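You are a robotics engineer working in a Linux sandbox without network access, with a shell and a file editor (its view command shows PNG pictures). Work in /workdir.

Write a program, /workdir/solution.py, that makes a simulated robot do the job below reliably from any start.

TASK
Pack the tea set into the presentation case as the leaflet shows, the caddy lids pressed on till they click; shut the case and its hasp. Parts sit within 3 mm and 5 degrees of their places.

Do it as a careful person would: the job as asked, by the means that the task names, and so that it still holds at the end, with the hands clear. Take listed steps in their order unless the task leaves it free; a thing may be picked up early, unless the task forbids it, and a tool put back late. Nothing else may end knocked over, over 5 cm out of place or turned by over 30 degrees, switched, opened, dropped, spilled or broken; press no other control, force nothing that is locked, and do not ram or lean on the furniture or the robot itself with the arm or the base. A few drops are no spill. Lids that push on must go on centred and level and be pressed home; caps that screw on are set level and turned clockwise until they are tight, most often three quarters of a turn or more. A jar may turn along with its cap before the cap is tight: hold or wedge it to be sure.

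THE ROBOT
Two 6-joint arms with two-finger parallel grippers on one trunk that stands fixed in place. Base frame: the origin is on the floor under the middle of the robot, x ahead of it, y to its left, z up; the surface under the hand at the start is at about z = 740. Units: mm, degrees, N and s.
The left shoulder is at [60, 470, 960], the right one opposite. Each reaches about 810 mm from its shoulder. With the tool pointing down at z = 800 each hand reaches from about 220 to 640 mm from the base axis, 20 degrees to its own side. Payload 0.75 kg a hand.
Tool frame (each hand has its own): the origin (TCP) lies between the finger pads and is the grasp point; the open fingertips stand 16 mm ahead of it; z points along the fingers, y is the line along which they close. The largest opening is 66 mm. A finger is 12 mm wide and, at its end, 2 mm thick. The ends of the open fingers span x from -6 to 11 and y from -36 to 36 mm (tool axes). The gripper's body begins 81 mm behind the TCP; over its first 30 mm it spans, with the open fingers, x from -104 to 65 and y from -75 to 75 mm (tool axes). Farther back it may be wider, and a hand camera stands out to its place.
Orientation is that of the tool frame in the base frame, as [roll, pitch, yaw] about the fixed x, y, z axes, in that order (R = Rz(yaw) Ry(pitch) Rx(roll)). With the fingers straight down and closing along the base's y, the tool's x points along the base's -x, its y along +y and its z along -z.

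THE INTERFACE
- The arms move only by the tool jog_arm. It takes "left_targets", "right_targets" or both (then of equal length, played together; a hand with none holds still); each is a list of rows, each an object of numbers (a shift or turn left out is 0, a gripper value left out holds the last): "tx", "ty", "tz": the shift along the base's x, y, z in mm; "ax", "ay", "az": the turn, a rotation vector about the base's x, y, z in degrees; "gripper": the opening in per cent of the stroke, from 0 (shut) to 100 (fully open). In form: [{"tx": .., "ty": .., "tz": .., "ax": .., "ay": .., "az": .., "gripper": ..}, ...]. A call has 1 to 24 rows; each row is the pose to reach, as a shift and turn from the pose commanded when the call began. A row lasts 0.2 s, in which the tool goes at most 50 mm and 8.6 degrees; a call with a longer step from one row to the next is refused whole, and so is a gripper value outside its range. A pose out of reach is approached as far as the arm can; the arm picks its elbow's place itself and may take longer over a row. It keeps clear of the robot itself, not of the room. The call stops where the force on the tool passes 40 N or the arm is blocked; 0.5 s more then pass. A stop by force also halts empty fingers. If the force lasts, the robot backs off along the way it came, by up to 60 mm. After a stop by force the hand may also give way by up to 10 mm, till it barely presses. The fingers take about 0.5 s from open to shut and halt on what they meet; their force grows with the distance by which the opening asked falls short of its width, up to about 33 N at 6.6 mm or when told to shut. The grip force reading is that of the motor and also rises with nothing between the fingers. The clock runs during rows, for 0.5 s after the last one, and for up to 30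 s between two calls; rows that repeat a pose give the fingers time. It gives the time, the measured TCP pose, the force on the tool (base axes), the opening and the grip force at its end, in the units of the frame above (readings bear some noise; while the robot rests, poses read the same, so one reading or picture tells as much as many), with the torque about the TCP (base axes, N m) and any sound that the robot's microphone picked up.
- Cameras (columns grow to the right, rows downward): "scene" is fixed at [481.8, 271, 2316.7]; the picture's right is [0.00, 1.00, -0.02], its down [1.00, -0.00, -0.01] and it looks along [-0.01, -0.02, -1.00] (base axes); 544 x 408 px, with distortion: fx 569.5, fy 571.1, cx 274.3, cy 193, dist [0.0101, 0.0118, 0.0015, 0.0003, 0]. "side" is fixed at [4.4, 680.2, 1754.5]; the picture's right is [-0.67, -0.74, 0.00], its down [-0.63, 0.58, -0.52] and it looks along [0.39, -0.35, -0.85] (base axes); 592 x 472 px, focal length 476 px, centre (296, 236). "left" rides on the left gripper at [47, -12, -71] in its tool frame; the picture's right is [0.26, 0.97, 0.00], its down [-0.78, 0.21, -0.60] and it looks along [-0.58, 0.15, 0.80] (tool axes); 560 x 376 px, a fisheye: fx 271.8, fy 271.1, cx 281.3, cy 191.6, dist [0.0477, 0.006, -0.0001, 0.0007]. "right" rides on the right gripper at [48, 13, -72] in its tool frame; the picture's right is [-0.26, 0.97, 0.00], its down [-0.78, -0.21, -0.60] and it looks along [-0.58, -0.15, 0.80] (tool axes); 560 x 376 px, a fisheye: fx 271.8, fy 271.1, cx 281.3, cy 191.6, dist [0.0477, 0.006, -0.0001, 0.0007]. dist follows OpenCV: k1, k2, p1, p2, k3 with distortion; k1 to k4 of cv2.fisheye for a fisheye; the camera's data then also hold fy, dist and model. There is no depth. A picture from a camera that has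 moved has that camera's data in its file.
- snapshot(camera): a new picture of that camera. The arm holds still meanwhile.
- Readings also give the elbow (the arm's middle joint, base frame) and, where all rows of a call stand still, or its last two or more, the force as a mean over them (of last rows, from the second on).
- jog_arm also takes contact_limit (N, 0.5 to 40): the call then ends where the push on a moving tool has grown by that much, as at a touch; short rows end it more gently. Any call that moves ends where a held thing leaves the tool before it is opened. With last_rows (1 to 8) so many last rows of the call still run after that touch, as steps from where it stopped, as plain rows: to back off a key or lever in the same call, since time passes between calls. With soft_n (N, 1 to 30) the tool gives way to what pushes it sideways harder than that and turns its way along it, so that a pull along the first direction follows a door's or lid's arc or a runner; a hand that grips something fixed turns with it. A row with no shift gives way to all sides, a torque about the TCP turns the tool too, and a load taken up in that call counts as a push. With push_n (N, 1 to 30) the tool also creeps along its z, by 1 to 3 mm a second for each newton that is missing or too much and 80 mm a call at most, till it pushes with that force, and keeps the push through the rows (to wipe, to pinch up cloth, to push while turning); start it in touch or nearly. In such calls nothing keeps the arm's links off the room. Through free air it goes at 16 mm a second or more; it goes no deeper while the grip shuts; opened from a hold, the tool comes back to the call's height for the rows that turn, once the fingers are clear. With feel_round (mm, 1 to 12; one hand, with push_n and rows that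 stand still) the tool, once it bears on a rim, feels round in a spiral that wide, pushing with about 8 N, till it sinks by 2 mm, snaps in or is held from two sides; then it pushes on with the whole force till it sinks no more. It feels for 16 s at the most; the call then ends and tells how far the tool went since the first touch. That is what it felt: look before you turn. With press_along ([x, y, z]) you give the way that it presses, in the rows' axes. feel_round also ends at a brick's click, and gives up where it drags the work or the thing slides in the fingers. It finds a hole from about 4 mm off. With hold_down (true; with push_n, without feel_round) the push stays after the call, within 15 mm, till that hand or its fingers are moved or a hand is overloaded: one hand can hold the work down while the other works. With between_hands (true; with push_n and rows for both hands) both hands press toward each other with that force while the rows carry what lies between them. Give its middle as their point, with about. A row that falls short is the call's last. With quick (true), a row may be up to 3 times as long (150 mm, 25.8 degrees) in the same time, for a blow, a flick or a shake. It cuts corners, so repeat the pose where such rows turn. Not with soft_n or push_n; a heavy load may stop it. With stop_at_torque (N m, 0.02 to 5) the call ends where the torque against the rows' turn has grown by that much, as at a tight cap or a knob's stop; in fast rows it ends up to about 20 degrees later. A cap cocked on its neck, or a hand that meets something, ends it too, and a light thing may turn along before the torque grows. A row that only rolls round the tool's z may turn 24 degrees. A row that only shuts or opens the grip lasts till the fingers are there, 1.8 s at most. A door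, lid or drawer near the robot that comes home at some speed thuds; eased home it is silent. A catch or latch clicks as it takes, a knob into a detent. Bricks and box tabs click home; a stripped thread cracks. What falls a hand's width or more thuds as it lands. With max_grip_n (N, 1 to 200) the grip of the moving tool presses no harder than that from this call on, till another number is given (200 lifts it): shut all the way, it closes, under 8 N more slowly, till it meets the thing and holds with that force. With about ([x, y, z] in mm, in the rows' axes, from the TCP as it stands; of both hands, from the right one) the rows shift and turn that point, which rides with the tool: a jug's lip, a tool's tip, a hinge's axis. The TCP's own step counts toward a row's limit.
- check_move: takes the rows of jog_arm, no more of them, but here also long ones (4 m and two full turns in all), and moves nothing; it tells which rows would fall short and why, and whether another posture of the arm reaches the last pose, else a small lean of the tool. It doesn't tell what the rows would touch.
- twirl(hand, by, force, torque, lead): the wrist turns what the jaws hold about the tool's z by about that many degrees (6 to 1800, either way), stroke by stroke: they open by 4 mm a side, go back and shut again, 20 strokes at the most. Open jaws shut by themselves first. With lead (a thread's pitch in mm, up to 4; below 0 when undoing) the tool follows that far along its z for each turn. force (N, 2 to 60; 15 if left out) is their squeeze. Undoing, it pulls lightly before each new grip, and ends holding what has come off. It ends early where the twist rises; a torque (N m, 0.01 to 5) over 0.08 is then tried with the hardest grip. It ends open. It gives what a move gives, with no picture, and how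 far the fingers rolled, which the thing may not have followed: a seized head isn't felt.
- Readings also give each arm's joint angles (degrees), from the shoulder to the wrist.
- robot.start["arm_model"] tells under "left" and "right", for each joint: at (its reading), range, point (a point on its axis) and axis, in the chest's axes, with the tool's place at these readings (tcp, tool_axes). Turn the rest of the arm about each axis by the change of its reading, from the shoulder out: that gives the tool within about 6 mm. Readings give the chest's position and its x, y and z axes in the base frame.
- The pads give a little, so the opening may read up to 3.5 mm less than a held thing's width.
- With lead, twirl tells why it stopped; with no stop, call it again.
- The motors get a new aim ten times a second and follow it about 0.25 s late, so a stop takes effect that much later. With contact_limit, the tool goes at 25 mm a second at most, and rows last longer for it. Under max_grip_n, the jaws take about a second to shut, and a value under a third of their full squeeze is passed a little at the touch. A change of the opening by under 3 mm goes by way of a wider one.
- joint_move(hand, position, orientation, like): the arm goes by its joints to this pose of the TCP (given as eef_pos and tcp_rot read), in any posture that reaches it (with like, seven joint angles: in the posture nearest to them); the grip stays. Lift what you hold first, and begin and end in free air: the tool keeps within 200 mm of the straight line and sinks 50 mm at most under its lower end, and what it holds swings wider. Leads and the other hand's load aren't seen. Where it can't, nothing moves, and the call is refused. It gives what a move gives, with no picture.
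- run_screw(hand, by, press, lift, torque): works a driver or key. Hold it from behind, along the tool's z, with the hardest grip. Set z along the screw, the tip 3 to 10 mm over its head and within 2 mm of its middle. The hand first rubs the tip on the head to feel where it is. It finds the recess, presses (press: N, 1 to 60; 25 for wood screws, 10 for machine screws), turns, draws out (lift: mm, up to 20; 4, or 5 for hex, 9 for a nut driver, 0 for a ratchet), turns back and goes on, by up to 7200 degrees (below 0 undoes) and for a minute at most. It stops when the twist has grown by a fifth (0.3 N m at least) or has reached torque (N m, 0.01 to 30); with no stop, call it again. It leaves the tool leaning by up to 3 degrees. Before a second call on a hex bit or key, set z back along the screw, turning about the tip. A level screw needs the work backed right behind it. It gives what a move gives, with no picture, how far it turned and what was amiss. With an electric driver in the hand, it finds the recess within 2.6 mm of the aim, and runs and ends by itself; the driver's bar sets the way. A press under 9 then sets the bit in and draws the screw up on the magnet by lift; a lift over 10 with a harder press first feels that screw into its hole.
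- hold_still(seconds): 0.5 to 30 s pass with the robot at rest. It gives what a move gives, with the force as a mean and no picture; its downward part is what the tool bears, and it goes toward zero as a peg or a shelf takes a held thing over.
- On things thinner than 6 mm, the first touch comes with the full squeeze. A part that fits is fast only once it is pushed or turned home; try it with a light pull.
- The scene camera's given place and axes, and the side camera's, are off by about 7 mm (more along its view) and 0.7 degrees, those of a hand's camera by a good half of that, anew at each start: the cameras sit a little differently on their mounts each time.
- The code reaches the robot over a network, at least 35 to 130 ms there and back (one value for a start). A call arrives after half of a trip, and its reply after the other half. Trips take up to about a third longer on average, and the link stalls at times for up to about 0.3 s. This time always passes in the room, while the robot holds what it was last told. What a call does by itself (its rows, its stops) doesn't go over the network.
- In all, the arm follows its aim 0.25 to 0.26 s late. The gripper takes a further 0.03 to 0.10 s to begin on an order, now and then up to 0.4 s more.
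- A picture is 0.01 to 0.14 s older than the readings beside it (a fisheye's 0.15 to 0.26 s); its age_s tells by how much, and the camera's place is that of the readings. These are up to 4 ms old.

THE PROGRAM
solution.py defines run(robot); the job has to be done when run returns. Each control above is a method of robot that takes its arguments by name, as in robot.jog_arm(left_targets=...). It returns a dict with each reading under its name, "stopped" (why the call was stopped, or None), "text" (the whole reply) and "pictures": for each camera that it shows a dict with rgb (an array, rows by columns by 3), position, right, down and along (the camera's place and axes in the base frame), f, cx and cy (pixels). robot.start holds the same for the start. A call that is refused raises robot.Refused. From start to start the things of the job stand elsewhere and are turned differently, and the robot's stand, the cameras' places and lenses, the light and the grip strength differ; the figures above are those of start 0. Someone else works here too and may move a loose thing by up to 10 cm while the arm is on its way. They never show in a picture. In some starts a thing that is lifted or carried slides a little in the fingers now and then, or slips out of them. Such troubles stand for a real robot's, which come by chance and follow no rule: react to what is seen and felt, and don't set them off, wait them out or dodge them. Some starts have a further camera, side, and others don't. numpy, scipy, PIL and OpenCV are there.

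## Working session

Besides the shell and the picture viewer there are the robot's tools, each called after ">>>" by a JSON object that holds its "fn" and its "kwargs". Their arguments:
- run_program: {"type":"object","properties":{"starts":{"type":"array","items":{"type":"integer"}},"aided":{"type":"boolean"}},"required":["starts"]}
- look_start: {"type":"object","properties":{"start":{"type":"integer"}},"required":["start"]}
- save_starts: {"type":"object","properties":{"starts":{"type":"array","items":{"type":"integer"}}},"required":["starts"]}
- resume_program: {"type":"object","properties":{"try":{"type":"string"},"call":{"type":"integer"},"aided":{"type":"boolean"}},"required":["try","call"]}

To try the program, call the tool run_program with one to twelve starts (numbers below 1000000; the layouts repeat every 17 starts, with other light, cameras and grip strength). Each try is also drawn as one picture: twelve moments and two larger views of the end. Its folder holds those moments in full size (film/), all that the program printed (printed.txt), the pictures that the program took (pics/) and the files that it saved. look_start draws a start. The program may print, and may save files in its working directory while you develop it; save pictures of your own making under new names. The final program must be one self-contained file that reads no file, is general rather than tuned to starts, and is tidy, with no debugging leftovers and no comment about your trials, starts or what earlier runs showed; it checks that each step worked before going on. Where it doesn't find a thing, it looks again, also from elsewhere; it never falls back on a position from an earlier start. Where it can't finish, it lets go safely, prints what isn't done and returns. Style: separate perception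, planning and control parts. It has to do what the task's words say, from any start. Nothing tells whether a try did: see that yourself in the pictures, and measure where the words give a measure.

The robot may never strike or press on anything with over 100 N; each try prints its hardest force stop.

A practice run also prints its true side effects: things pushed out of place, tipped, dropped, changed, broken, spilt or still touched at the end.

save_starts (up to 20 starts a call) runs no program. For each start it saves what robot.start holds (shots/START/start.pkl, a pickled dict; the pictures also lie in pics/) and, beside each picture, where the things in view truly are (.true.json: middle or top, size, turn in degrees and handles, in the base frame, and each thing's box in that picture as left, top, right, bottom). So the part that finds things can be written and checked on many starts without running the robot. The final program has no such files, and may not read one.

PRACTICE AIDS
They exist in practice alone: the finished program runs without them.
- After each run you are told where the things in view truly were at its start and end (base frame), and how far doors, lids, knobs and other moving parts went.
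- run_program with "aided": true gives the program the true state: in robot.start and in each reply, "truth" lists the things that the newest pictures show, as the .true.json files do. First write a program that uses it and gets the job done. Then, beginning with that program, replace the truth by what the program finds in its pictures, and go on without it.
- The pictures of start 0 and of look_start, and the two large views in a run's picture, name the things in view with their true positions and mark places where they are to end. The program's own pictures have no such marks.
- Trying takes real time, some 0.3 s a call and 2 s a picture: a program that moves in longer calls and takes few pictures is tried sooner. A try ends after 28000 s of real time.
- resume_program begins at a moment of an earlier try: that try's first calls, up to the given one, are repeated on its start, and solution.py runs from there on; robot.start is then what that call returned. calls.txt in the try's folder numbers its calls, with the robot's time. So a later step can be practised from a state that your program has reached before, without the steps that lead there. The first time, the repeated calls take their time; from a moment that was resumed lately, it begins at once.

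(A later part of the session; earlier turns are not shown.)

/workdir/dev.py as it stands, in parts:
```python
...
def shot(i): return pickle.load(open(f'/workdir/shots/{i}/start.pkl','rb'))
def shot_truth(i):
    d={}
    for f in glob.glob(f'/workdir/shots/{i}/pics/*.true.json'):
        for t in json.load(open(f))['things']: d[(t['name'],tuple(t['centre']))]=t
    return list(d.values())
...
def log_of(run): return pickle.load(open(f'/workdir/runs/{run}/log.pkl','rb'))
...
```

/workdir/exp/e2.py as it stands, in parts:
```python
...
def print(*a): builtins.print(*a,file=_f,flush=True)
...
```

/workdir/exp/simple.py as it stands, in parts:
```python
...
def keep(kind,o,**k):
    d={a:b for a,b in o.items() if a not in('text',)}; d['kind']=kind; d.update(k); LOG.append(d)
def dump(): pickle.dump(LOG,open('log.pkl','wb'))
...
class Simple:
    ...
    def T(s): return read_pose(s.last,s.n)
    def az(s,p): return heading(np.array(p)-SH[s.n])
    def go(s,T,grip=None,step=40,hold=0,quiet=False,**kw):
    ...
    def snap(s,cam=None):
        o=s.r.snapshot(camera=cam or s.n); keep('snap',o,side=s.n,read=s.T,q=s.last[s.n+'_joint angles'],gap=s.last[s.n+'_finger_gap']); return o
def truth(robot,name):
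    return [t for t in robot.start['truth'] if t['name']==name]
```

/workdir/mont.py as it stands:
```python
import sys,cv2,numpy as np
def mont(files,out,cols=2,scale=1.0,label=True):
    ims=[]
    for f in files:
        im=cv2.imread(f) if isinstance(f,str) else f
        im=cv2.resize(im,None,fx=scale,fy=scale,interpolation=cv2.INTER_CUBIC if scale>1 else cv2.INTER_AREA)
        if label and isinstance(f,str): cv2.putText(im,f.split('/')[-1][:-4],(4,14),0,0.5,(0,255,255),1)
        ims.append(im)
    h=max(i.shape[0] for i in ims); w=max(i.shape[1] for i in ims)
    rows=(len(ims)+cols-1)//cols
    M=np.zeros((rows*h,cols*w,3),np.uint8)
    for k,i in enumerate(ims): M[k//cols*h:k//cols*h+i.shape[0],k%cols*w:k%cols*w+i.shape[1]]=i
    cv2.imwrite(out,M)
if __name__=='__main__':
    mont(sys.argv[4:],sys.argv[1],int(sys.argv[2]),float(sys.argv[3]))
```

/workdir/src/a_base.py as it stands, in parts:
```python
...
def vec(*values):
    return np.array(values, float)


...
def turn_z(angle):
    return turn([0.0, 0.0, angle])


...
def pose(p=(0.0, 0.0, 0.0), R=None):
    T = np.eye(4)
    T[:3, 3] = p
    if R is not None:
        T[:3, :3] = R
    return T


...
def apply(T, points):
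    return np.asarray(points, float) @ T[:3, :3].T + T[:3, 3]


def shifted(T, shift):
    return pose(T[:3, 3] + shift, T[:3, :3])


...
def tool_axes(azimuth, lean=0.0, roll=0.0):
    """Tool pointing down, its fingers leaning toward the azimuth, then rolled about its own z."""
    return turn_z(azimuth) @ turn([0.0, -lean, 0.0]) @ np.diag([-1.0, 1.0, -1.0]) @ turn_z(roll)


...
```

```bash
cd /workdir; ./py mont.py v/a.png 2 1.5 start0/pics/000_scene.png start0/pics/000_side.png runs/005_start0/pics/$(ls runs/005_start0/pics | grep png | head -1) ; ls runs/005_start0/pics | grep png | head -80; ls runs/003_start0/pics | grep png; cat exp/fing0.py
```

```text
000_left.png
000_right.png
000_scene.png
000_side.png
004_scene.png
006_left.png
008_left.png
011_left.png
013_left.png
016_left.png
018_left.png
021_left.png
023_left.png
026_left.png
028_left.png
033_right.png
035_right.png
038_right.png
040_right.png
042_right.png
045_right.png
047_right.png
049_right.png
052_right.png
054_right.png
056_right.png
059_right.png
061_right.png
063_right.png
066_right.png
068_right.png
071_right.png
073_right.png
076_right.png
078_right.png
081_right.png
000_left.png
000_right.png
000_scene.png
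000_side.png
002_left.png
004_left.png
007_left.png
009_left.png
011_left.png
013_left.png
016_left.png
019_left.png
021_left.png
024_left.png
026_left.png
029_left.png
032_right.png
035_right.png
038_right.png
041_right.png
043_right.png
044_scene.png
045_side.png
from dev import *
g=load_src(); globals().update(g)
from scipy.optimize import least_squares
from mont import mont
NOM={'left':vec(48.2,-12.9,-71.1),'right':vec(48.3,13.5,-71.6)}
F0=dict(ax=-5,ay=1,az=17,bx=6,by=1.5,bz=17.5,cx=-21,cy=3,dx=17,dy=8,ex=6,ey=2.5)
def fedges(F,gap,eye):
    out=[]
    for s in(1,-1):
        m=vec(1,s,1); o=vec(0,s*gap/2,0)
        A=vec(F['ax'],F['ay'],F['az']);B=vec(F['bx'],F['by'],F['bz']);C=vec(F['cx'],F['cy'],-35);D=vec(F['dx'],F['dy'],-14);E=vec(F['ex'],F['ey'],F['bz'])
        out+=[Edges.line((A+(C-A)*.08)*m+o,(A+(C-A)*.9)*m+o,vec(-1,-s,0),BRIGHTER,24),Edges.line((A+(B-A)*.15)*m+o,(A+(B-A)*.85)*m+o,vec(0,-s,1),BRIGHTER,8),Edges.line((E+(D-E)*.06)*m+o,(E+(D-E)*1.3)*m+o,vec(1,s,0),BRIGHTER,20)]
    return Edges.join(out)
def tool_view(p,read,side):
    X=inverse(read)@camera_pose(p); X[:3,3]=NOM[side]
    return View(p,X)
def coarse(view,E):
    gray=view.image@BRIGHTER.astype(np.float32)
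    uv,n=view.trace(E)
    r=np.arange(-12,12.1,1.5); S=np.stack(np.meshgrid(r,r,r),-1).reshape(-1,3)
    q=view.project(E.point[None]-S[:,None])
    a=sample(gray,q+n*5); b=sample(gray,q-n*5)
    sc=np.clip(np.log((a+10)/(b+10)),-.5,.7).mean(1)-np.clip(b-60,0,40).mean(1)/60
    return S[sc.argmax()]
if __name__=='__main__':
    cams=[]
    for st in (9,13,14,10,3,4):
        L=log_of(f'004_start{st}')
        for side in NOM:
            sn=[l for l in L if l['kind']=='snap' and side in l['pictures'] and l['gap']>20]
            V=[(tool_view(l['pictures'][side],l['read'],side),l['gap']) for l in sn]
            V=[V[i] for i in (1,2,3,5)]
            cams.append(dict(st=st,side=side,V=V,x=np.r_[coarse(V[1][0],fedges(F0,66,None)),0,0,0]))
    F=dict(F0); keys=list(F)
    for reach in (10,7,5,4,3,2,2):
        for c in cams:
            c['M']=[v.match(fedges(F,gap,None).placed(pose(-c['x'][:3],turn(c['x'][3:]))),reach) for v,gap in c['V']]
        def res(x):
            Fx=dict(zip(keys,x)); r=[]
            for i,c in enumerate(cams):
                y=x[len(keys)+6*i:][:6]
                for (v,gap),m in zip(c['V'],c['M']):
                    r.append(m.misses(v,apply(pose(-y[:3],turn(y[3:])),fedges(Fx,gap,None).point))[m.found])
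            return np.concatenate(r)
        def full(x):
            r=res(x); y=x[len(keys):].reshape(-1,6); w=max(.4,reach*.25)
            return np.r_[r/np.sqrt(w*w+np.abs(r)*w),(y/[4,4,4,.1,.1,.1]).ravel(),(x[2]-x[5])*10,y[:,:3].mean(0)*10,(x[:len(keys)]-list(F0.values()))*.5]
        x=np.r_[list(F.values()),np.ravel([c['x'] for c in cams])]
        x=least_squares(full,x,max_nfev=3).x; F=dict(zip(keys,x))
        for i,c in enumerate(cams): c['x']=x[len(keys)+6*i:][:6]
        print(reach,{k:round(float(v),2) for k,v in F.items()},np.median(abs(res(x))))
    ims=[]
    for c in cams:
        print(c['st'],c['side'],c['x'])
        for v,gap in c['V'][1:3]:
            im=cv2.resize(v.raw[...,::-1],None,fx=2,fy=2)
            for u in v.project(apply(pose(-c['x'][:3],turn(c['x'][3:])),fedges(F,gap,None).point)): cv2.circle(im,tuple(np.round(u*2+.5).astype(int)),1,(0,0,255),-1)
            ims.append(im[150:600,150:950])
    mont(ims[:4],'v/a.png',2,1)
```

View /workdir/v/a.png

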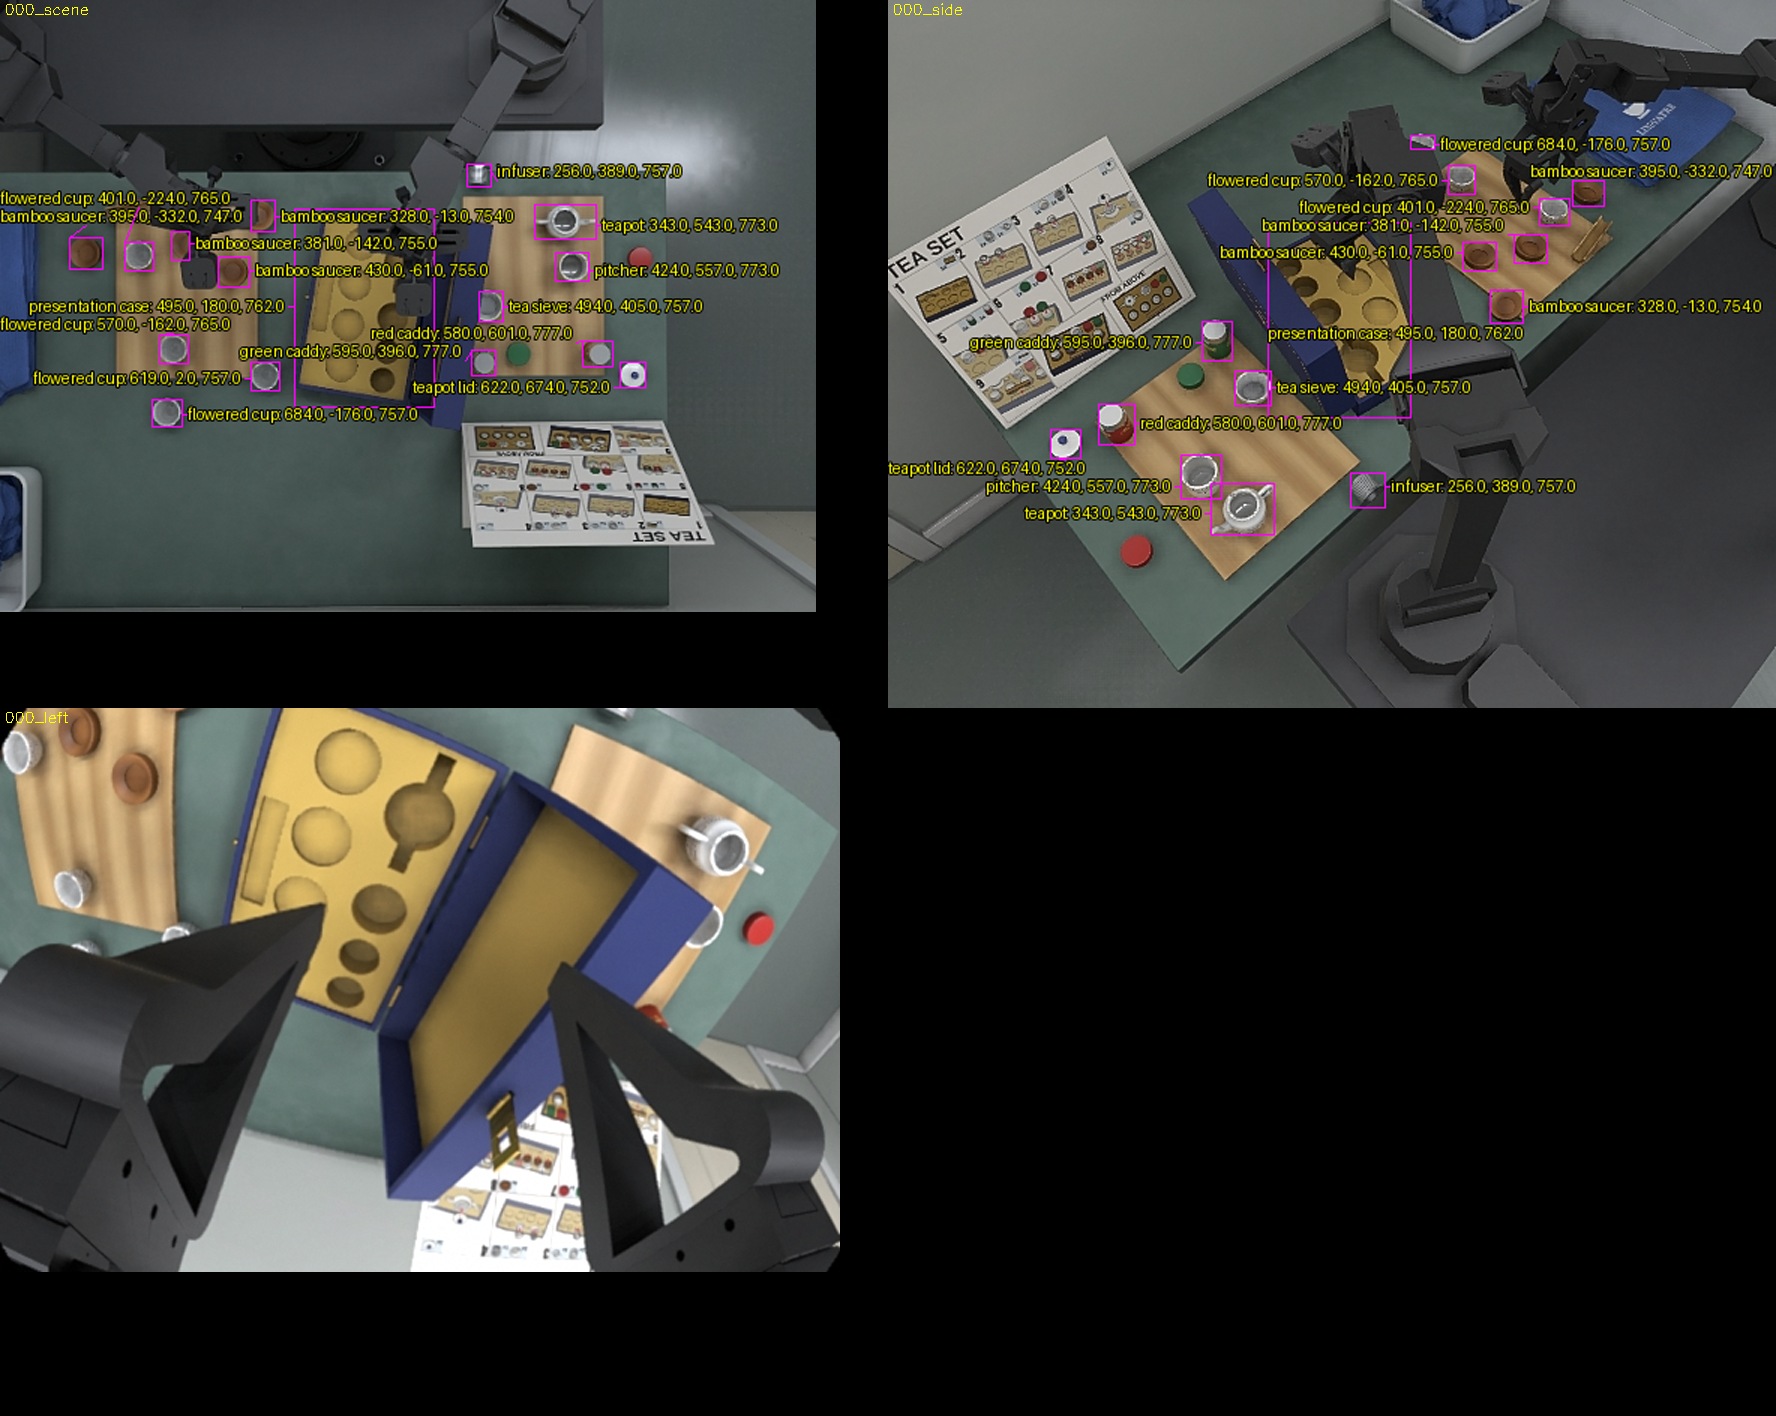

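```bash
cd /workdir; cat > /tmp/a.py <<'E'
from dev import *
from mont import mont
ims=[]
for i in range(17):
    s=shot(i); im=s['pictures']['scene']['rgb'][...,::-1][70:370,20:500].copy()
    cv2.putText(im,str(i),(4,20),0,0.7,(0,255,255),2); ims.append(im)
mont(ims,'v/a.png',4,1)
for i in range(17):
    t=shot_truth(i); c=[x for x in t if 'case' in x['name']][0]
    print(i,c['centre'],c['yaw'],'side' in shot(i)['pictures'],[(x['name'][:12],x['tilt']) for x in t if x.get('tilt',0)>3],len(t))
E
./py /tmp/a.py
```

```text
0 [495.0, 180.0, 762.0] -9.0 True [('infuser', 91), ('bamboo sauce', 16)] 16
1 [555.0, 80.0, 762.0] -13.0 True [('bamboo sauce', 12), ('flowered cup', 62)] 16
2 [589.0, 69.0, 762.0] 10.0 True [] 16
3 [521.0, 20.0, 762.0] -90.0 True [('flowered cup', 64), ('flowered cup', 64)] 16
4 [544.0, 14.0, 762.0] -87.0 True [('pitcher', 90), ('flowered cup', 64), ('flowered cup', 62)] 16
5 [502.0, 116.0, 762.0] -21.0 True [('infuser', 19), ('flowered cup', 64)] 16
6 [566.0, 143.0, 762.0] 175.0 True [] 16
7 [551.0, 23.0, 762.0] 21.0 True [('infuser', 80), ('pitcher', 15), ('flowered cup', 62), ('bamboo sauce', 15)] 16
8 [482.0, 10.0, 762.0] -175.0 True [('teapot', 16), ('teapot lid', 30)] 16
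9 [471.0, -30.0, 762.0] -90.0 True [('teapot lid', 25), ('flowered cup', 62), ('bamboo sauce', 13)] 16
10 [497.0, 68.0, 762.0] -92.0 True [('red caddy', 16), ('flowered cup', 64)] 16
11 [544.0, 66.0, 762.0] 179.0 True [('bamboo sauce', 16)] 16
12 [494.0, -33.0, 762.0] 4.0 True [] 16
13 [471.0, 70.0, 762.0] -90.0 True [] 16
14 [486.0, -34.0, 762.0] -88.0 True [('flowered cup', 64), ('flowered cup', 64), ('bamboo sauce', 12)] 16
15 [622.0, 218.0, 762.0] -19.0 True [] 16
16 [651.0, -146.0, 762.0] -178.0 True [('teapot', 20), ('bamboo sauce', 9)] 16
```

View /workdir/v/a.png

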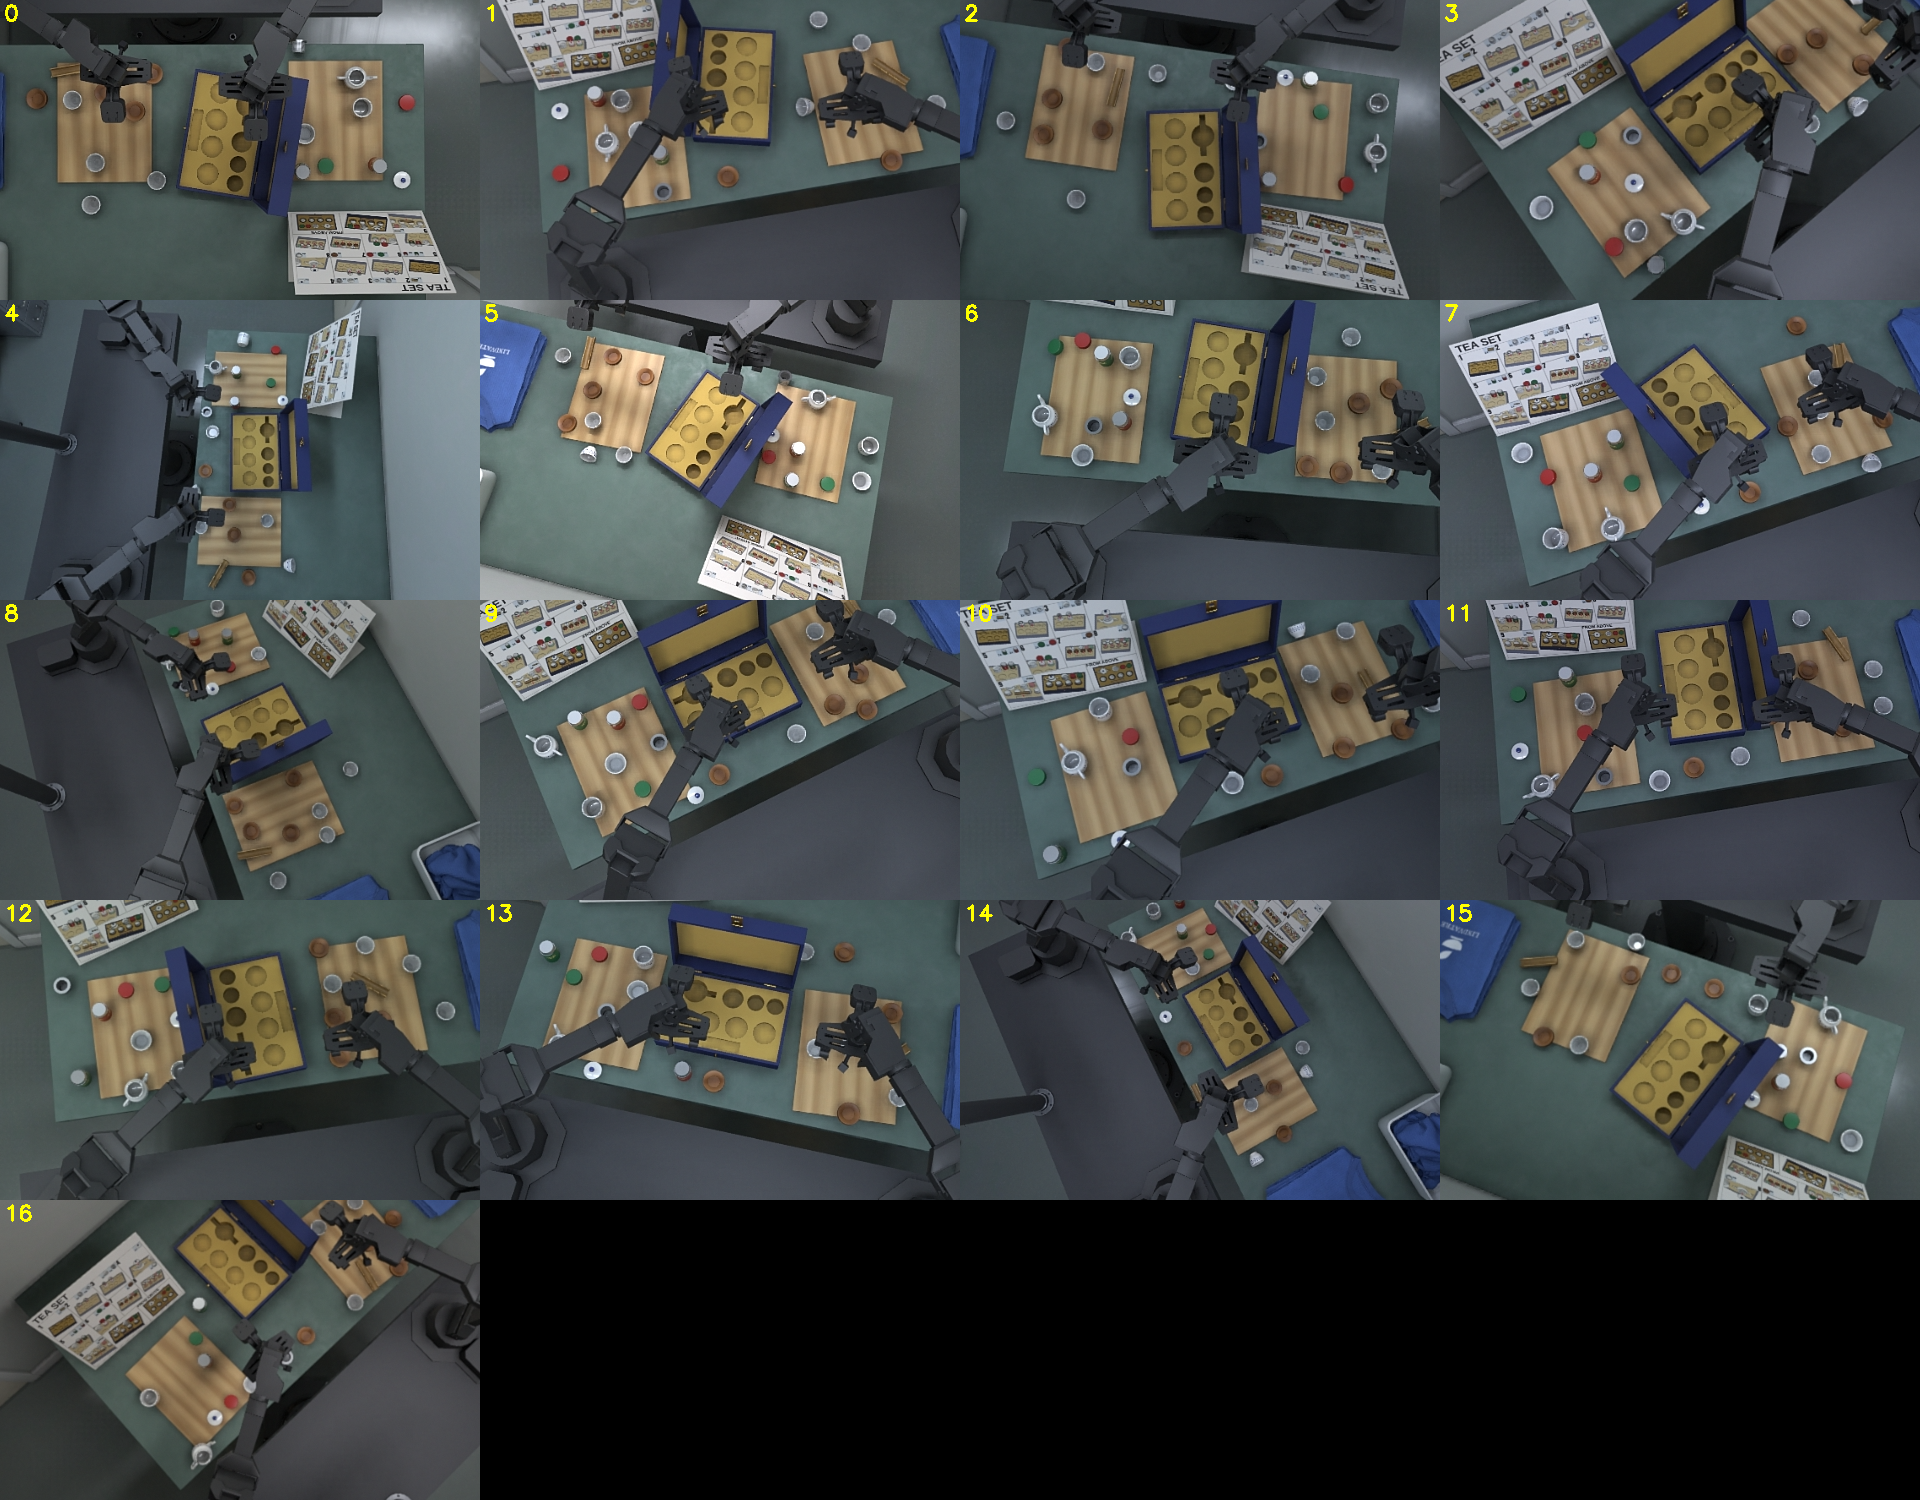

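```bash
cd /workdir; cat > exp/e3.py <<'E'
import builtins
_f=open('log.txt','w')
def print(*a): builtins.print(*a,file=_f,flush=True)
def run(robot):
    keep('start',robot.start)
    c=truth(robot,'presentation case')[0]; C=np.array(c['centre']); F=pose([C[0],C[1],740],turn_z(c['yaw']))@pose([0,3,0])
    L=Simple(robot,'left'); R=Simple(robot,'right')
    L.go(pose([300,600,1060],tool_axes(0))); R.go(pose([300,-600,1060],tool_axes(0)))
    o=L.snap('scene')
    A=R if C[1]<0 else L
    w=apply(F,[-89,52,0]); Rr=tool_axes(A.az(w),15)
    A.go(pose(w+[-40,0,300],Rr),grip=0); A.go(pose(w+[0,0,90],Rr),hold=3); A.snap()
    e=w+[0,0,90]-A.T[:3,3]
    A.go(pose(w+[0,0,55]+e,Rr),hold=3); A.snap()
    A.go(pose(w+[0,0,30]+e,Rr),hold=3,step=10); A.snap()
    d=vec(0,-1,0) if A is R else vec(-0.5,0.85,0)
    for k in range(1,9):
        o=A.go(pose(w+[0,0,30]+e+d*20*k,Rr),hold=3,step=8)
        if k%2==0:
            s=L.snap('scene'); print([(t['centre'],t['yaw']) for t in s['truth'] if 'case' in t['name']])
        if o['stopped']: print(o['text']); break
    A.go(shifted(A.T,[0,0,80]),step=15); A.snap()
    A.go(shifted(A.T,[-60,0,200]))
    L.go(pose([300,600,1060],tool_axes(0))); R.go(pose([300,-600,1060],tool_axes(0)))
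    L.snap('scene')
    dump()
E
cat src/a_base.py src/b_arm.py exp/simple.py exp/e3.py > solution.py
```

```text
(no output)
```

>>> {"fn": "run_program", "kwargs": {"starts": [12,5], "aided": true}}

```text
start 12: the program ran to its end; ended at 38 s after 28 calls; force stops 0; side effects: none; picture: runs/006_start12/film.png
truly, at the start (base frame, mm): presentation case middle [494.0, -33.0, 762.0], turned 4.0 degrees; teapot middle [345.0, 309.0, 773.0], turned 136.0 degrees; infuser middle [658.0, 482.0, 756.0], turned -71.0 degrees; teapot lid middle [522.0, 179.0, 760.0], turned -13.0 degrees; pitcher middle [376.0, 186.0, 773.0], turned 128.0 degrees; tea sieve middle [477.0, 285.0, 757.0], turned -89.0 degrees; red caddy middle [568.0, 380.0, 777.0], turned 111.0 degrees; green caddy middle [399.0, 453.0, 769.0], turned -172.0 degrees; bamboo saucer middle [357.0, -239.0, 755.0], turned 46.0 degrees; flowered cup middle [650.0, -358.0, 765.0], turned 152.0 degrees; bamboo saucer middle [438.0, -368.0, 755.0], turned 78.0 degrees; flowered cup middle [555.0, -250.0, 765.0], turned 137.0 degrees; bamboo saucer middle [464.0, -243.0, 755.0], turned 50.0 degrees; flowered cup middle [580.0, -474.0, 765.0], turned 89.0 degrees; bamboo saucer middle [668.0, -234.0, 755.0], turned -24.0 degrees; flowered cup middle [438.0, -542.0, 757.0], turned 93.0 degrees
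truly, at the end (base frame, mm): presentation case middle [493.0, -150.0, 762.0], turned 21.0 degrees; teapot middle [345.0, 309.0, 773.0], turned 136.0 degrees; infuser middle [658.0, 482.0, 756.0], turned -71.0 degrees; teapot lid middle [522.0, 179.0, 760.0], turned -13.0 degrees; pitcher middle [376.0, 186.0, 773.0], turned 128.0 degrees; tea sieve middle [477.0, 285.0, 757.0], turned -89.0 degrees; red caddy middle [568.0, 380.0, 777.0], turned 111.0 degrees; green caddy middle [399.0, 453.0, 769.0], turned -172.0 degrees; bamboo saucer middle [370.0, -333.0, 755.0], turned 55.0 degrees; flowered cup middle [679.0, -369.0, 765.0], turned 165.0 degrees; bamboo saucer middle [475.0, -429.0, 755.0], turned 91.0 degrees; flowered cup middle [561.0, -287.0, 765.0], turned 150.0 degrees; bamboo saucer middle [471.0, -301.0, 755.0], turned 64.0 degrees; flowered cup middle [639.0, -498.0, 765.0], turned 103.0 degrees; bamboo saucer middle [667.0, -244.0, 755.0], turned -10.0 degrees; flowered cup middle [453.0, -568.0, 757.0], turned 62.0 degrees

start 5: the program ran to its end; ended at 36 s after 28 calls; force stops 0; side effects: none; picture: runs/006_start5/film.png
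truly, at the start (base frame, mm): presentation case middle [502.0, 116.0, 762.0], turned -21.0 degrees; teapot middle [324.0, 444.0, 773.0], turned -74.0 degrees; infuser middle [278.0, 329.0, 760.0], turned -44.0 degrees; teapot lid middle [467.0, 332.0, 760.0], turned 111.0 degrees; pitcher middle [433.0, 626.0, 765.0], turned 110.0 degrees; tea sieve middle [540.0, 628.0, 749.0], turned 158.0 degrees; red caddy middle [496.0, 416.0, 777.0], turned 72.0 degrees; green caddy middle [592.0, 417.0, 777.0], turned -77.0 degrees; bamboo saucer middle [378.0, -112.0, 755.0], turned 168.0 degrees; flowered cup middle [660.0, -206.0, 759.0], turned 91.0 degrees; bamboo saucer middle [338.0, -236.0, 755.0], turned 116.0 degrees; flowered cup middle [561.0, -220.0, 765.0], turned 142.0 degrees; bamboo saucer middle [587.0, -306.0, 755.0], turned 145.0 degrees; flowered cup middle [640.0, -97.0, 757.0], turned 77.0 degrees; bamboo saucer middle [463.0, -264.0, 755.0], turned -52.0 degrees; flowered cup middle [378.0, -387.0, 757.0], turned -65.0 degrees
truly, at the end (base frame, mm): presentation case middle [419.0, 232.0, 762.0], turned -26.0 degrees; teapot middle [321.0, 536.0, 773.0], turned -88.0 degrees; infuser middle [271.0, 352.0, 756.0], turned 49.0 degrees; teapot lid middle [434.0, 393.0, 760.0], turned 97.0 degrees; pitcher middle [442.0, 661.0, 765.0], turned 121.0 degrees; tea sieve middle [542.0, 634.0, 749.0], turned 157.0 degrees; red caddy middle [482.0, 467.0, 777.0], turned 58.0 degrees; green caddy middle [575.0, 444.0, 777.0], turned -91.0 degrees; bamboo saucer middle [378.0, -112.0, 755.0], turned 168.0 degrees; flowered cup middle [660.0, -206.0, 759.0], turned 91.0 degrees; bamboo saucer middle [338.0, -236.0, 755.0], turned 116.0 degrees; flowered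 cup middle [561.0, -220.0, 765.0], turned 142.0 degrees; bamboo saucer middle [587.0, -306.0, 755.0], turned 145.0 degrees; flowered cup middle [640.0, -97.0, 757.0], turned 77.0 degrees; bamboo saucer middle [463.0, -264.0, 755.0], turned -52.0 degrees; flowered cup middle [378.0, -387.0, 757.0], turned -65.0 degrees
```

```bash
cd /workdir; cat runs/006_start12/log.txt | cut -c1-220; cat runs/006_start5/log.txt | cut -c1-220 | tail -18; cat runs/006_start12/printed.txt | tail; ./py mont.py v/a.png 4 0.9 $(ls runs/006_start12/pics/*scene.png | sed -n '2p;4p;$p') $(ls runs/006_start12/pics/*right.png | sed -n '4p') $(ls runs/006_start5/pics/*scene.png | sed -n '2p;4p;$p') $(ls runs/006_start5/pics/*left.png | sed -n '4p')
```

```text
go left [ 300.  600. 1060.] 3.6 None err [-1.   0.1  2.8 -1.2  0.1  0. ] F [-4.5, -3.3, -4.7] gap 66.1 0.0 
go right [ 300. -600. 1060.] 6.2 None err [-1.8  0.9  2.3  0.7 -0.  -0.4] F [-4.5, 2.1, -4.4] gap 65.8 0.0 
go right [ 361.   16. 1040.] 10.0 None err [-0.4  0.2 -5.  -0.   0.8 -0.1] F [-7.7, -12.7, -6.1] gap 0.0 25.5 
go right [401.  16. 830.] 12.4 None err [ 0.4 -0.7  2.6  0.3  0.5 -0.1] F [0.0, 3.0, 4.1] gap 0.0 26.2 
go right [401.  16. 792.] 13.9 None err [ 0.  -2.7 -0.2  0.2  0.6 -0.1] F [-1.3, -2.0, 2.5] gap 0.0 26.2 
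go right [401.  16. 767.] 15.7 None err [-0.5 -1.6  1.5  0.3  0.4 -0.2] F [1.6, 2.9, 3.1] gap 0.0 26.0 
go right [401.  -4. 767.] 17.6 None err [-5.8  5.3 -1.7  0.6  0.3  0.9] F [8.5, 13.4, 1.9] gap 0.0 25.4 
go right [401. -24. 767.] 19.4 None err [-7.3  4.9 -1.9  0.4  0.4  1. ] F [8.3, 13.0, 0.9] gap 0.0 25.5 
[([492.0, -56.0, 762.0], 9.0)]
go right [401. -44. 767.] 21.3 None err [-7.1  5.6 -1.7  0.5  0.5  1. ] F [6.9, 12.7, 0.6] gap 0.0 25.8 
go right [401. -64. 767.] 23.1 None err [-6.4  5.3 -1.9  0.5  0.4  1.2] F [8.5, 12.4, 0.5] gap 0.0 25.4 
[([495.0, -85.0, 762.0], 15.0)]
go right [401. -84. 767.] 24.9 None err [-8.8  9.  -1.9  0.6  0.5  1.4] F [7.2, 12.7, 0.2] gap 0.0 25.7 
go right [ 401. -104.  767.] 26.7 None err [-8.9  9.2 -1.5  0.5  0.6  1.4] F [6.0, 11.9, -0.5] gap 0.0 25.6 
[([493.0, -115.0, 762.0], 18.0)]
go right [ 401. -124.  767.] 28.6 None err [-9.5  9.3 -0.9  0.6  0.5  1.5] F [6.4, 11.9, -0.1] gap 0.0 25.5 
go right [ 401. -144.  767.] 30.4 None err [-8.5  8.  -1.   0.6  0.7  1.3] F [5.4, 10.7, -0.4] gap 0.0 25.3 
[([493.0, -150.0, 762.0], 21.0)]
go right [ 392. -136.  846.] 32.2 None err [ -5.6  -4.4 -11.6  -0.8   1.6   0. ] F [0.0, 0.2, -5.3] gap 0.0 26.2 
go right [ 327. -140. 1035.] 33.9 None err [ 3.  -1.7 -9.3 -0.6  1.5  0.4] F [1.2, 0.4, -3.9] gap 0.0 25.4 
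go left [ 300.  600. 1060.] 34.6 None err [-0.4  0.6  4.  -1.3 -0.   0. ] F [-1.1, -0.7, 0.4] gap 66.1 0.1 
go right [ 300. -600. 1060.] 37.7 None err [-2.9  1.6  0.1  1.1 -0.2 -0.1] F [-5.4, 2.0, -4.6] gap 0.0 26.1 
go left [440. 199. 793.] 12.7 None err [-1.4  0.1  3.7 -0.6  0.1  0.1] F [0.7, -0.2, 4.1] gap 0.2 23.2 {'hardest press of base, trunk or arm so far': '47 N', 'stops so far': 1}
go left [440. 199. 768.] 14.6 None err [-1.9  0.9  3.1 -0.6  0.1  0.1] F [0.8, -0.8, 3.3] gap 0.2 24.0 {'hardest press of base, trunk or arm so far': '47 N', 'stops so far': 1}
go left [430. 216. 768.] 16.4 None err [-3.  -4.8 -0.8 -0.6  0.  -0.8] F [8.9, -7.5, -0.4] gap 0.2 23.1 {'hardest press of base, trunk or arm so far': '47 N', 'stops so far': 1}
go left [420. 233. 768.] 18.2 None err [-2.1 -5.7 -0.3 -0.7  0.  -0.8] F [8.2, -8.3, -1.7] gap 0.2 23.2 {'hardest press of base, trunk or arm so far': '47 N', 'stops so far': 1}
[([485.0, 138.0, 762.0], -22.0)]
go left [410. 250. 768.] 20.0 None err [-2.6 -5.9  0.7 -0.8 -0.1 -0.9] F [8.5, -8.8, -2.0] gap 0.2 23.3 {'hardest press of base, trunk or arm so far': '47 N', 'stops so far': 1}
go left [400. 267. 768.] 21.8 None err [-2.5 -6.3  1.3 -0.7  0.  -0.9] F [8.2, -7.6, -1.8] gap 0.2 23.7 {'hardest press of base, trunk or arm so far': '47 N', 'stops so far': 1}
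[([462.0, 168.0, 762.0], -24.0)]
go left [390. 284. 768.] 23.6 None err [-2.  -6.9  1.6 -0.8 -0.1 -1.1] F [8.1, -7.8, -1.0] gap 0.2 23.8 {'hardest press of base, trunk or arm so far': '47 N', 'stops so far': 1}
go left [380. 301. 768.] 25.4 None err [-2.2 -6.5  2.1 -0.8 -0.1 -1. ] F [7.3, -7.5, -1.3] gap 0.2 24.0 {'hardest press of base, trunk or arm so far': '47 N', 'stops so far': 1}
[([441.0, 200.0, 762.0], -25.0)]
go left [370. 318. 768.] 27.3 None err [-1.1 -7.1  2.7 -0.9 -0.2 -1.1] F [7.5, -8.2, -0.5] gap 0.2 23.5 {'hardest press of base, trunk or arm so far': '47 N', 'stops so far': 1}
go left [360. 335. 768.] 29.0 None err [-1.3 -6.9  3.5 -0.9 -0.1 -1. ] F [8.0, -7.6, -1.1] gap 0.2 23.2 {'hardest press of base, trunk or arm so far': '47 N', 'stops so far': 1}
[([420.0, 232.0, 762.0], -26.0)]
go left [359. 328. 851.] 30.9 None err [-6.   3.2 -4.4 -0.1  1.4  0.4] F [0.0, -0.5, -6.9] gap 0.2 23.2 {'hardest press of base, trunk or arm so far': '47 N', 'stops so far': 1}
go left [ 293.  331. 1047.] 32.7 None err [-0.7  1.  -3.4 -0.5  0.8  0.2] F [1.7, 0.1, -5.6] gap 0.2 23.3 {'hardest press of base, trunk or arm so far': '47 N', 'stops so far': 1}
go left [ 300.  600. 1060.] 34.7 None err [-3.2 -2.2  0.4 -1.  -0.4  0.3] F [-4.6, -3.0, -3.7] gap 0.2 23.6 {'hardest press of base, trunk or arm so far': '47 N', 'stops so far': 1}
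go right [ 300. -600. 1060.] 35.4 None err [ 3.1 78.4  1.   1.1 -0.   8.9] F [-0.3, 0.0, 0.9] gap 65.9 0.0 {'hardest press of base, trunk or arm so far': '47 N', 'stops so far': 1}
```

View /workdir/v/a.png

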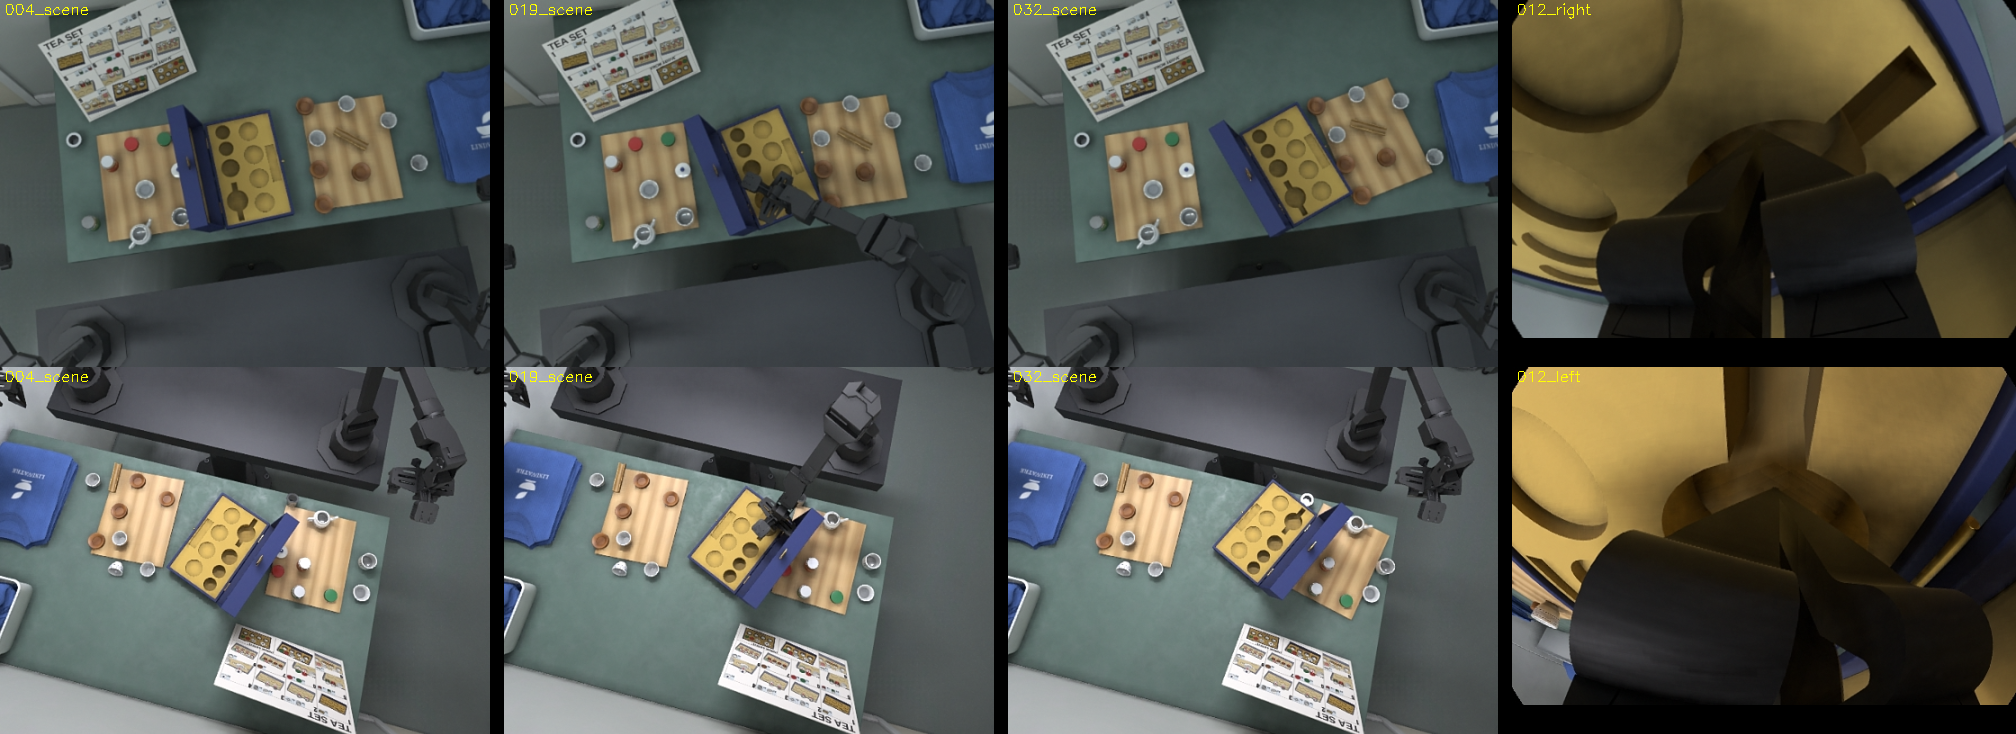

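```bash
cd /workdir; head -5 runs/006_start5/log.txt | cut -c1-420; head -8 runs/006_start5/calls.txt | cut -c1-300; ./py - <<'E'
from dev import *
for i in range(17):
    s=shot(i); print(i,s['left_eef_pos'],s['right_eef_pos'],np.round(s['left_tcp_rot']),np.round(s['right_tcp_rot']),np.round(s['pictures']['scene']['position']),s['pictures']['scene']['rgb'].shape,round(s['pictures']['scene']['f']))
for l in log_of('006_start5')[:5]:
    print({k:v for k,v in l.items() if k in('stopped','left_eef_pos','right_eef_pos','right_force','left_force','right_elbow','left_elbow','right_joint angles','left_joint angles')})
E
```

```text
go left [ 300.  600. 1060.] 3.0 None err [-1.4 -1.2  1.3 -0.8 -0.2  0.2] F [-5.0, -3.0, -5.1] gap 65.9 0.0 
go right [ 300. -600. 1060.] 6.0 stopped in row 12 (right hand): the arm was blocked (hand on something outside); the commanded pose is now the measured one err [ 3.  78.3  1.2  1.4 -0.1  9.2] F [-6.2, 7.4, -4.1] gap 65.9 0.2 {'the right wrist leant on something, up to 49 N': '', 'hardest press of base, trunk or arm so far': '47 N', 'stops so far': 1, 'stopped in row 12 (right hand)': 'the arm was blocked (hand on so
go left [ 399.  199. 1040.] 8.9 None err [-4.2  2.7 -0.9 -0.2  0.7  0. ] F [-6.5, 3.3, -2.4] gap 0.2 23.8 {'the right wrist leant on something, up to 22 N': '', 'hardest press of base, trunk or arm so far': '47 N', 'stops so far': 1}
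go left [439. 199. 830.] 11.2 None err [-1.5  0.4  2.4 -0.6  0.1  0. ] F [0.5, -0.8, 4.1] gap 0.2 23.4 {'hardest press of base, trunk or arm so far': '47 N', 'stops so far': 1}
go left [440. 199. 793.] 12.7 None err [-1.4  0.1  3.7 -0.6  0.1  0.1] F [0.7, -0.2, 4.1] gap 0.2 23.2 {'hardest press of base, trunk or arm so far': '47 N', 'stops so far': 1}
1 3.0 s jog_arm
2 6.0 s jog_arm
3 6.1 s snapshot
4 8.9 s jog_arm
5 11.2 s jog_arm
6 11.3 s snapshot
7 12.7 s jog_arm
8 12.8 s snapshot
0 [394.5, 270.5, 1068.0] [351.5, -30.8, 1006.1] [180.  -1. 180.] [-179.   -0. -180.] [ 482.  271. 2317.] (408, 544, 3) 570
1 [367.9, 196.6, 1024.0] [325.7, -134.9, 1019.7] [179.  -1. 180.] [-179.   -1. -180.] [ -39.  166. 2222.] (408, 544, 3) 570
2 [370.5, 191.9, 1002.3] [315.1, -159.8, 1072.6] [179.  -1. 180.] [-179.   -0. -180.] [ 620.  161. 2323.] (408, 544, 3) 557
3 [347.9, 55.5, 1013.5] [306.0, -177.2, 1093.8] [179.  -1. 180.] [-179.   -0. -180.] [ 266.  309. 1879.] (408, 544, 3) 461
4 [323.1, 142.2, 1036.0] [355.3, -218.8, 1019.3] [179.  -1. 180.] [-180.   -1. -180.] [ 551. -139. 1972.] (408, 544, 3) 288
5 [369.5, 194.4, 1028.2] [316.9, -156.7, 1052.8] [179.  -1. 180.] [-180.   -0. -180.] [ 704.  276. 1918.] (408, 544, 3) 375
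6 [327.2, 133.5, 1036.6] [364.3, -203.3, 1016.7] [179.  -0. 180.] [-180.   -1. -180.] [ 236.  123. 1963.] (408, 544, 3) 463
7 [280.2, 70.3, 1089.2] [365.1, -201.8, 1017.8] [179.  -0. 180.] [-179.   -1. -180.] [  32.  229. 2225.] (408, 544, 3) 570
8 [333.3, 115.7, 1005.0] [304.4, -180.0, 1073.9] [179.  -1. 180.] [-179.   -0. -180.] [ 302. -466. 2185.] (408, 544, 3) 430
9 [346.3, 60.1, 962.1] [346.6, -233.4, 1076.3] [179.  -1. 180.] [-179.   -1. -180.] [  73.  162. 2249.] (408, 544, 3) 566
10 [338.0, 100.4, 1010.9] [303.0, -182.0, 1079.0] [179.  -0. 180.] [-179.   -0. -180.] [ 128.  242. 1918.] (408, 544, 3) 467
11 [358.2, 214.9, 1067.6] [337.2, -100.8, 1005.5] [179.  -1. 180.] [-179.   -0. -180.] [  -0.  160. 2238.] (408, 544, 3) 570
12 [345.0, 69.7, 1021.9] [351.4, -225.5, 1025.2] [179.  -1. 180.] [-180.   -0. -180.] [ 193.   25. 2282.] (408, 544, 3) 570
13 [325.7, 135.3, 1026.4] [360.0, -210.9, 1022.8] [179.  -1. 180.] [-179.   -1. -180.] [  30.  -49. 2197.] (408, 544, 3) 570
14 [336.6, 105.5, 1018.4] [326.7, -259.6, 1063.5] [179.  -0. 180.] [-180.   -1. -180.] [ 349. -196. 1910.] (408, 544, 3) 307
15 [413.3, 397.3, 1032.3] [347.7, -52.4, 1008.1] [180.  -1. 180.] [-179.   -1. -180.] [ 739.  316. 1923.] (408, 544, 3) 424
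16 [351.1, -4.6, 962.1] [399.2, -350.6, 1051.0] [179.  -1. 180.] [-180.   -1. -180.] [ 310.   71. 2271.] (408, 544, 3) 485
{'stopped': None, 'left_eef_pos': [369.5, 194.4, 1028.2], 'left_force': [-0.4, 0.4, -0.5], 'left_joint angles': [41.7, 11.4, 0.0, 81.3, 0.0, 88.1, 41.5], 'left_elbow': [147.6, 392.2, 1242.3], 'right_eef_pos': [316.9, -156.7, 1052.8], 'right_force': [0.0, -0.5, 0.5], 'right_joint angles': [50.7, 9.3, 0.0, 79.5, 0.0, 91.9, 50.4], 'right_elbow': [127.5, -389.7, 1245.4]}
{'stopped': None, 'left_eef_pos': [298.6, 598.8, 1061.3], 'left_force': [-5.0, -3.0, -5.1], 'left_joint angles': [-28.9, -16.5, 0.0, 107.1, 0.8, 89.6, -28.7], 'left_elbow': [32.7, 456.7, 1262.5], 'right_eef_pos': [317.0, -156.9, 1052.7], 'right_force': [1.2, 2.4, 0.6], 'right_joint angles': [50.7, 9.3, 0.0, 79.5, -0.1, 91.9, 50.4], 'right_elbow': [127.5, -389.7, 1245.4]}
{'stopped': 'stopped in row 12 (right hand): the arm was blocked (hand on something outside); the commanded pose is now the measured one', 'left_eef_pos': [299.1, 599.3, 1062.1], 'left_force': [-1.1, -1.5, -0.5], 'left_joint angles': [-29.0, -16.4, 0.0, 106.9, 0.8, 89.7, -28.8], 'left_elbow': [32.7, 456.7, 1262.5], 'right_eef_pos': [303.0, -521.7, 1061.2], 'right_force': [-6.2, 7.4, -4.1], 'right_joint angles': [-13.0, -20.7, 0.0, 110.8, 1.3, 90.3, -22.3], 'right_elbow': [9.8, -459.6, 1264.1]}
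{'stopped': None}
{'stopped': None, 'left_eef_pos': [394.4, 201.9, 1039.1], 'left_force': [-6.5, 3.3, -2.4], 'left_joint angles': [38.8, 3.8, 0.0, 90.5, -0.2, 71.2, 3.4], 'left_elbow': [122.1, 421.7, 1253.5], 'right_eef_pos': [302.9, -521.5, 1061.3], 'right_force': [-1.3, 0.6, 0.6], 'right_joint angles': [-12.9, -20.8, 0.0, 110.8, 1.1, 90.3, -21.8], 'right_elbow': [9.8, -459.6, 1264.1]}
```

```bash
cd /workdir; ls runs/006_start5/film; ./py mont.py v/a.png 3 1.15 runs/006_start5/pics/000_scene.png runs/006_start5/pics/004_scene.png runs/006_start5/pics/000_side.png runs/006_start5/pics/000_right.png runs/006_start5/film/$(ls runs/006_start5/film | sed -n 3p) runs/006_start12/pics/032_scene.png; grep -c "stop" runs/00*/log.txt; cat runs/006_start5/pics/000_side.json | cut -c1-300
```

```text
00_0s.png
01_6s.png
02_6s.png
03_11s.png
04_16s.png
05_18s.png
06_22s.png
07_25s.png
08_29s.png
09_35s.png
10_35s.png
11_36s.png
runs/005_start0/log.txt:36
runs/005_start16/log.txt:0
runs/005_start4/log.txt:0
runs/005_start5/log.txt:36
runs/005_start7/log.txt:0
runs/005_start8/log.txt:0
runs/006_start12/log.txt:0
runs/006_start5/log.txt:17
{"position": [-59.4, 881.4, 1969.2], "right": [-0.783, -0.622, 0.0], "down": [-0.4959, 0.6242, -0.6037], "along": [0.3755, -0.4727, -0.7972], "f": 585.1, "cx": 296.0, "cy": 236.0, "age_s": 0.019}
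```

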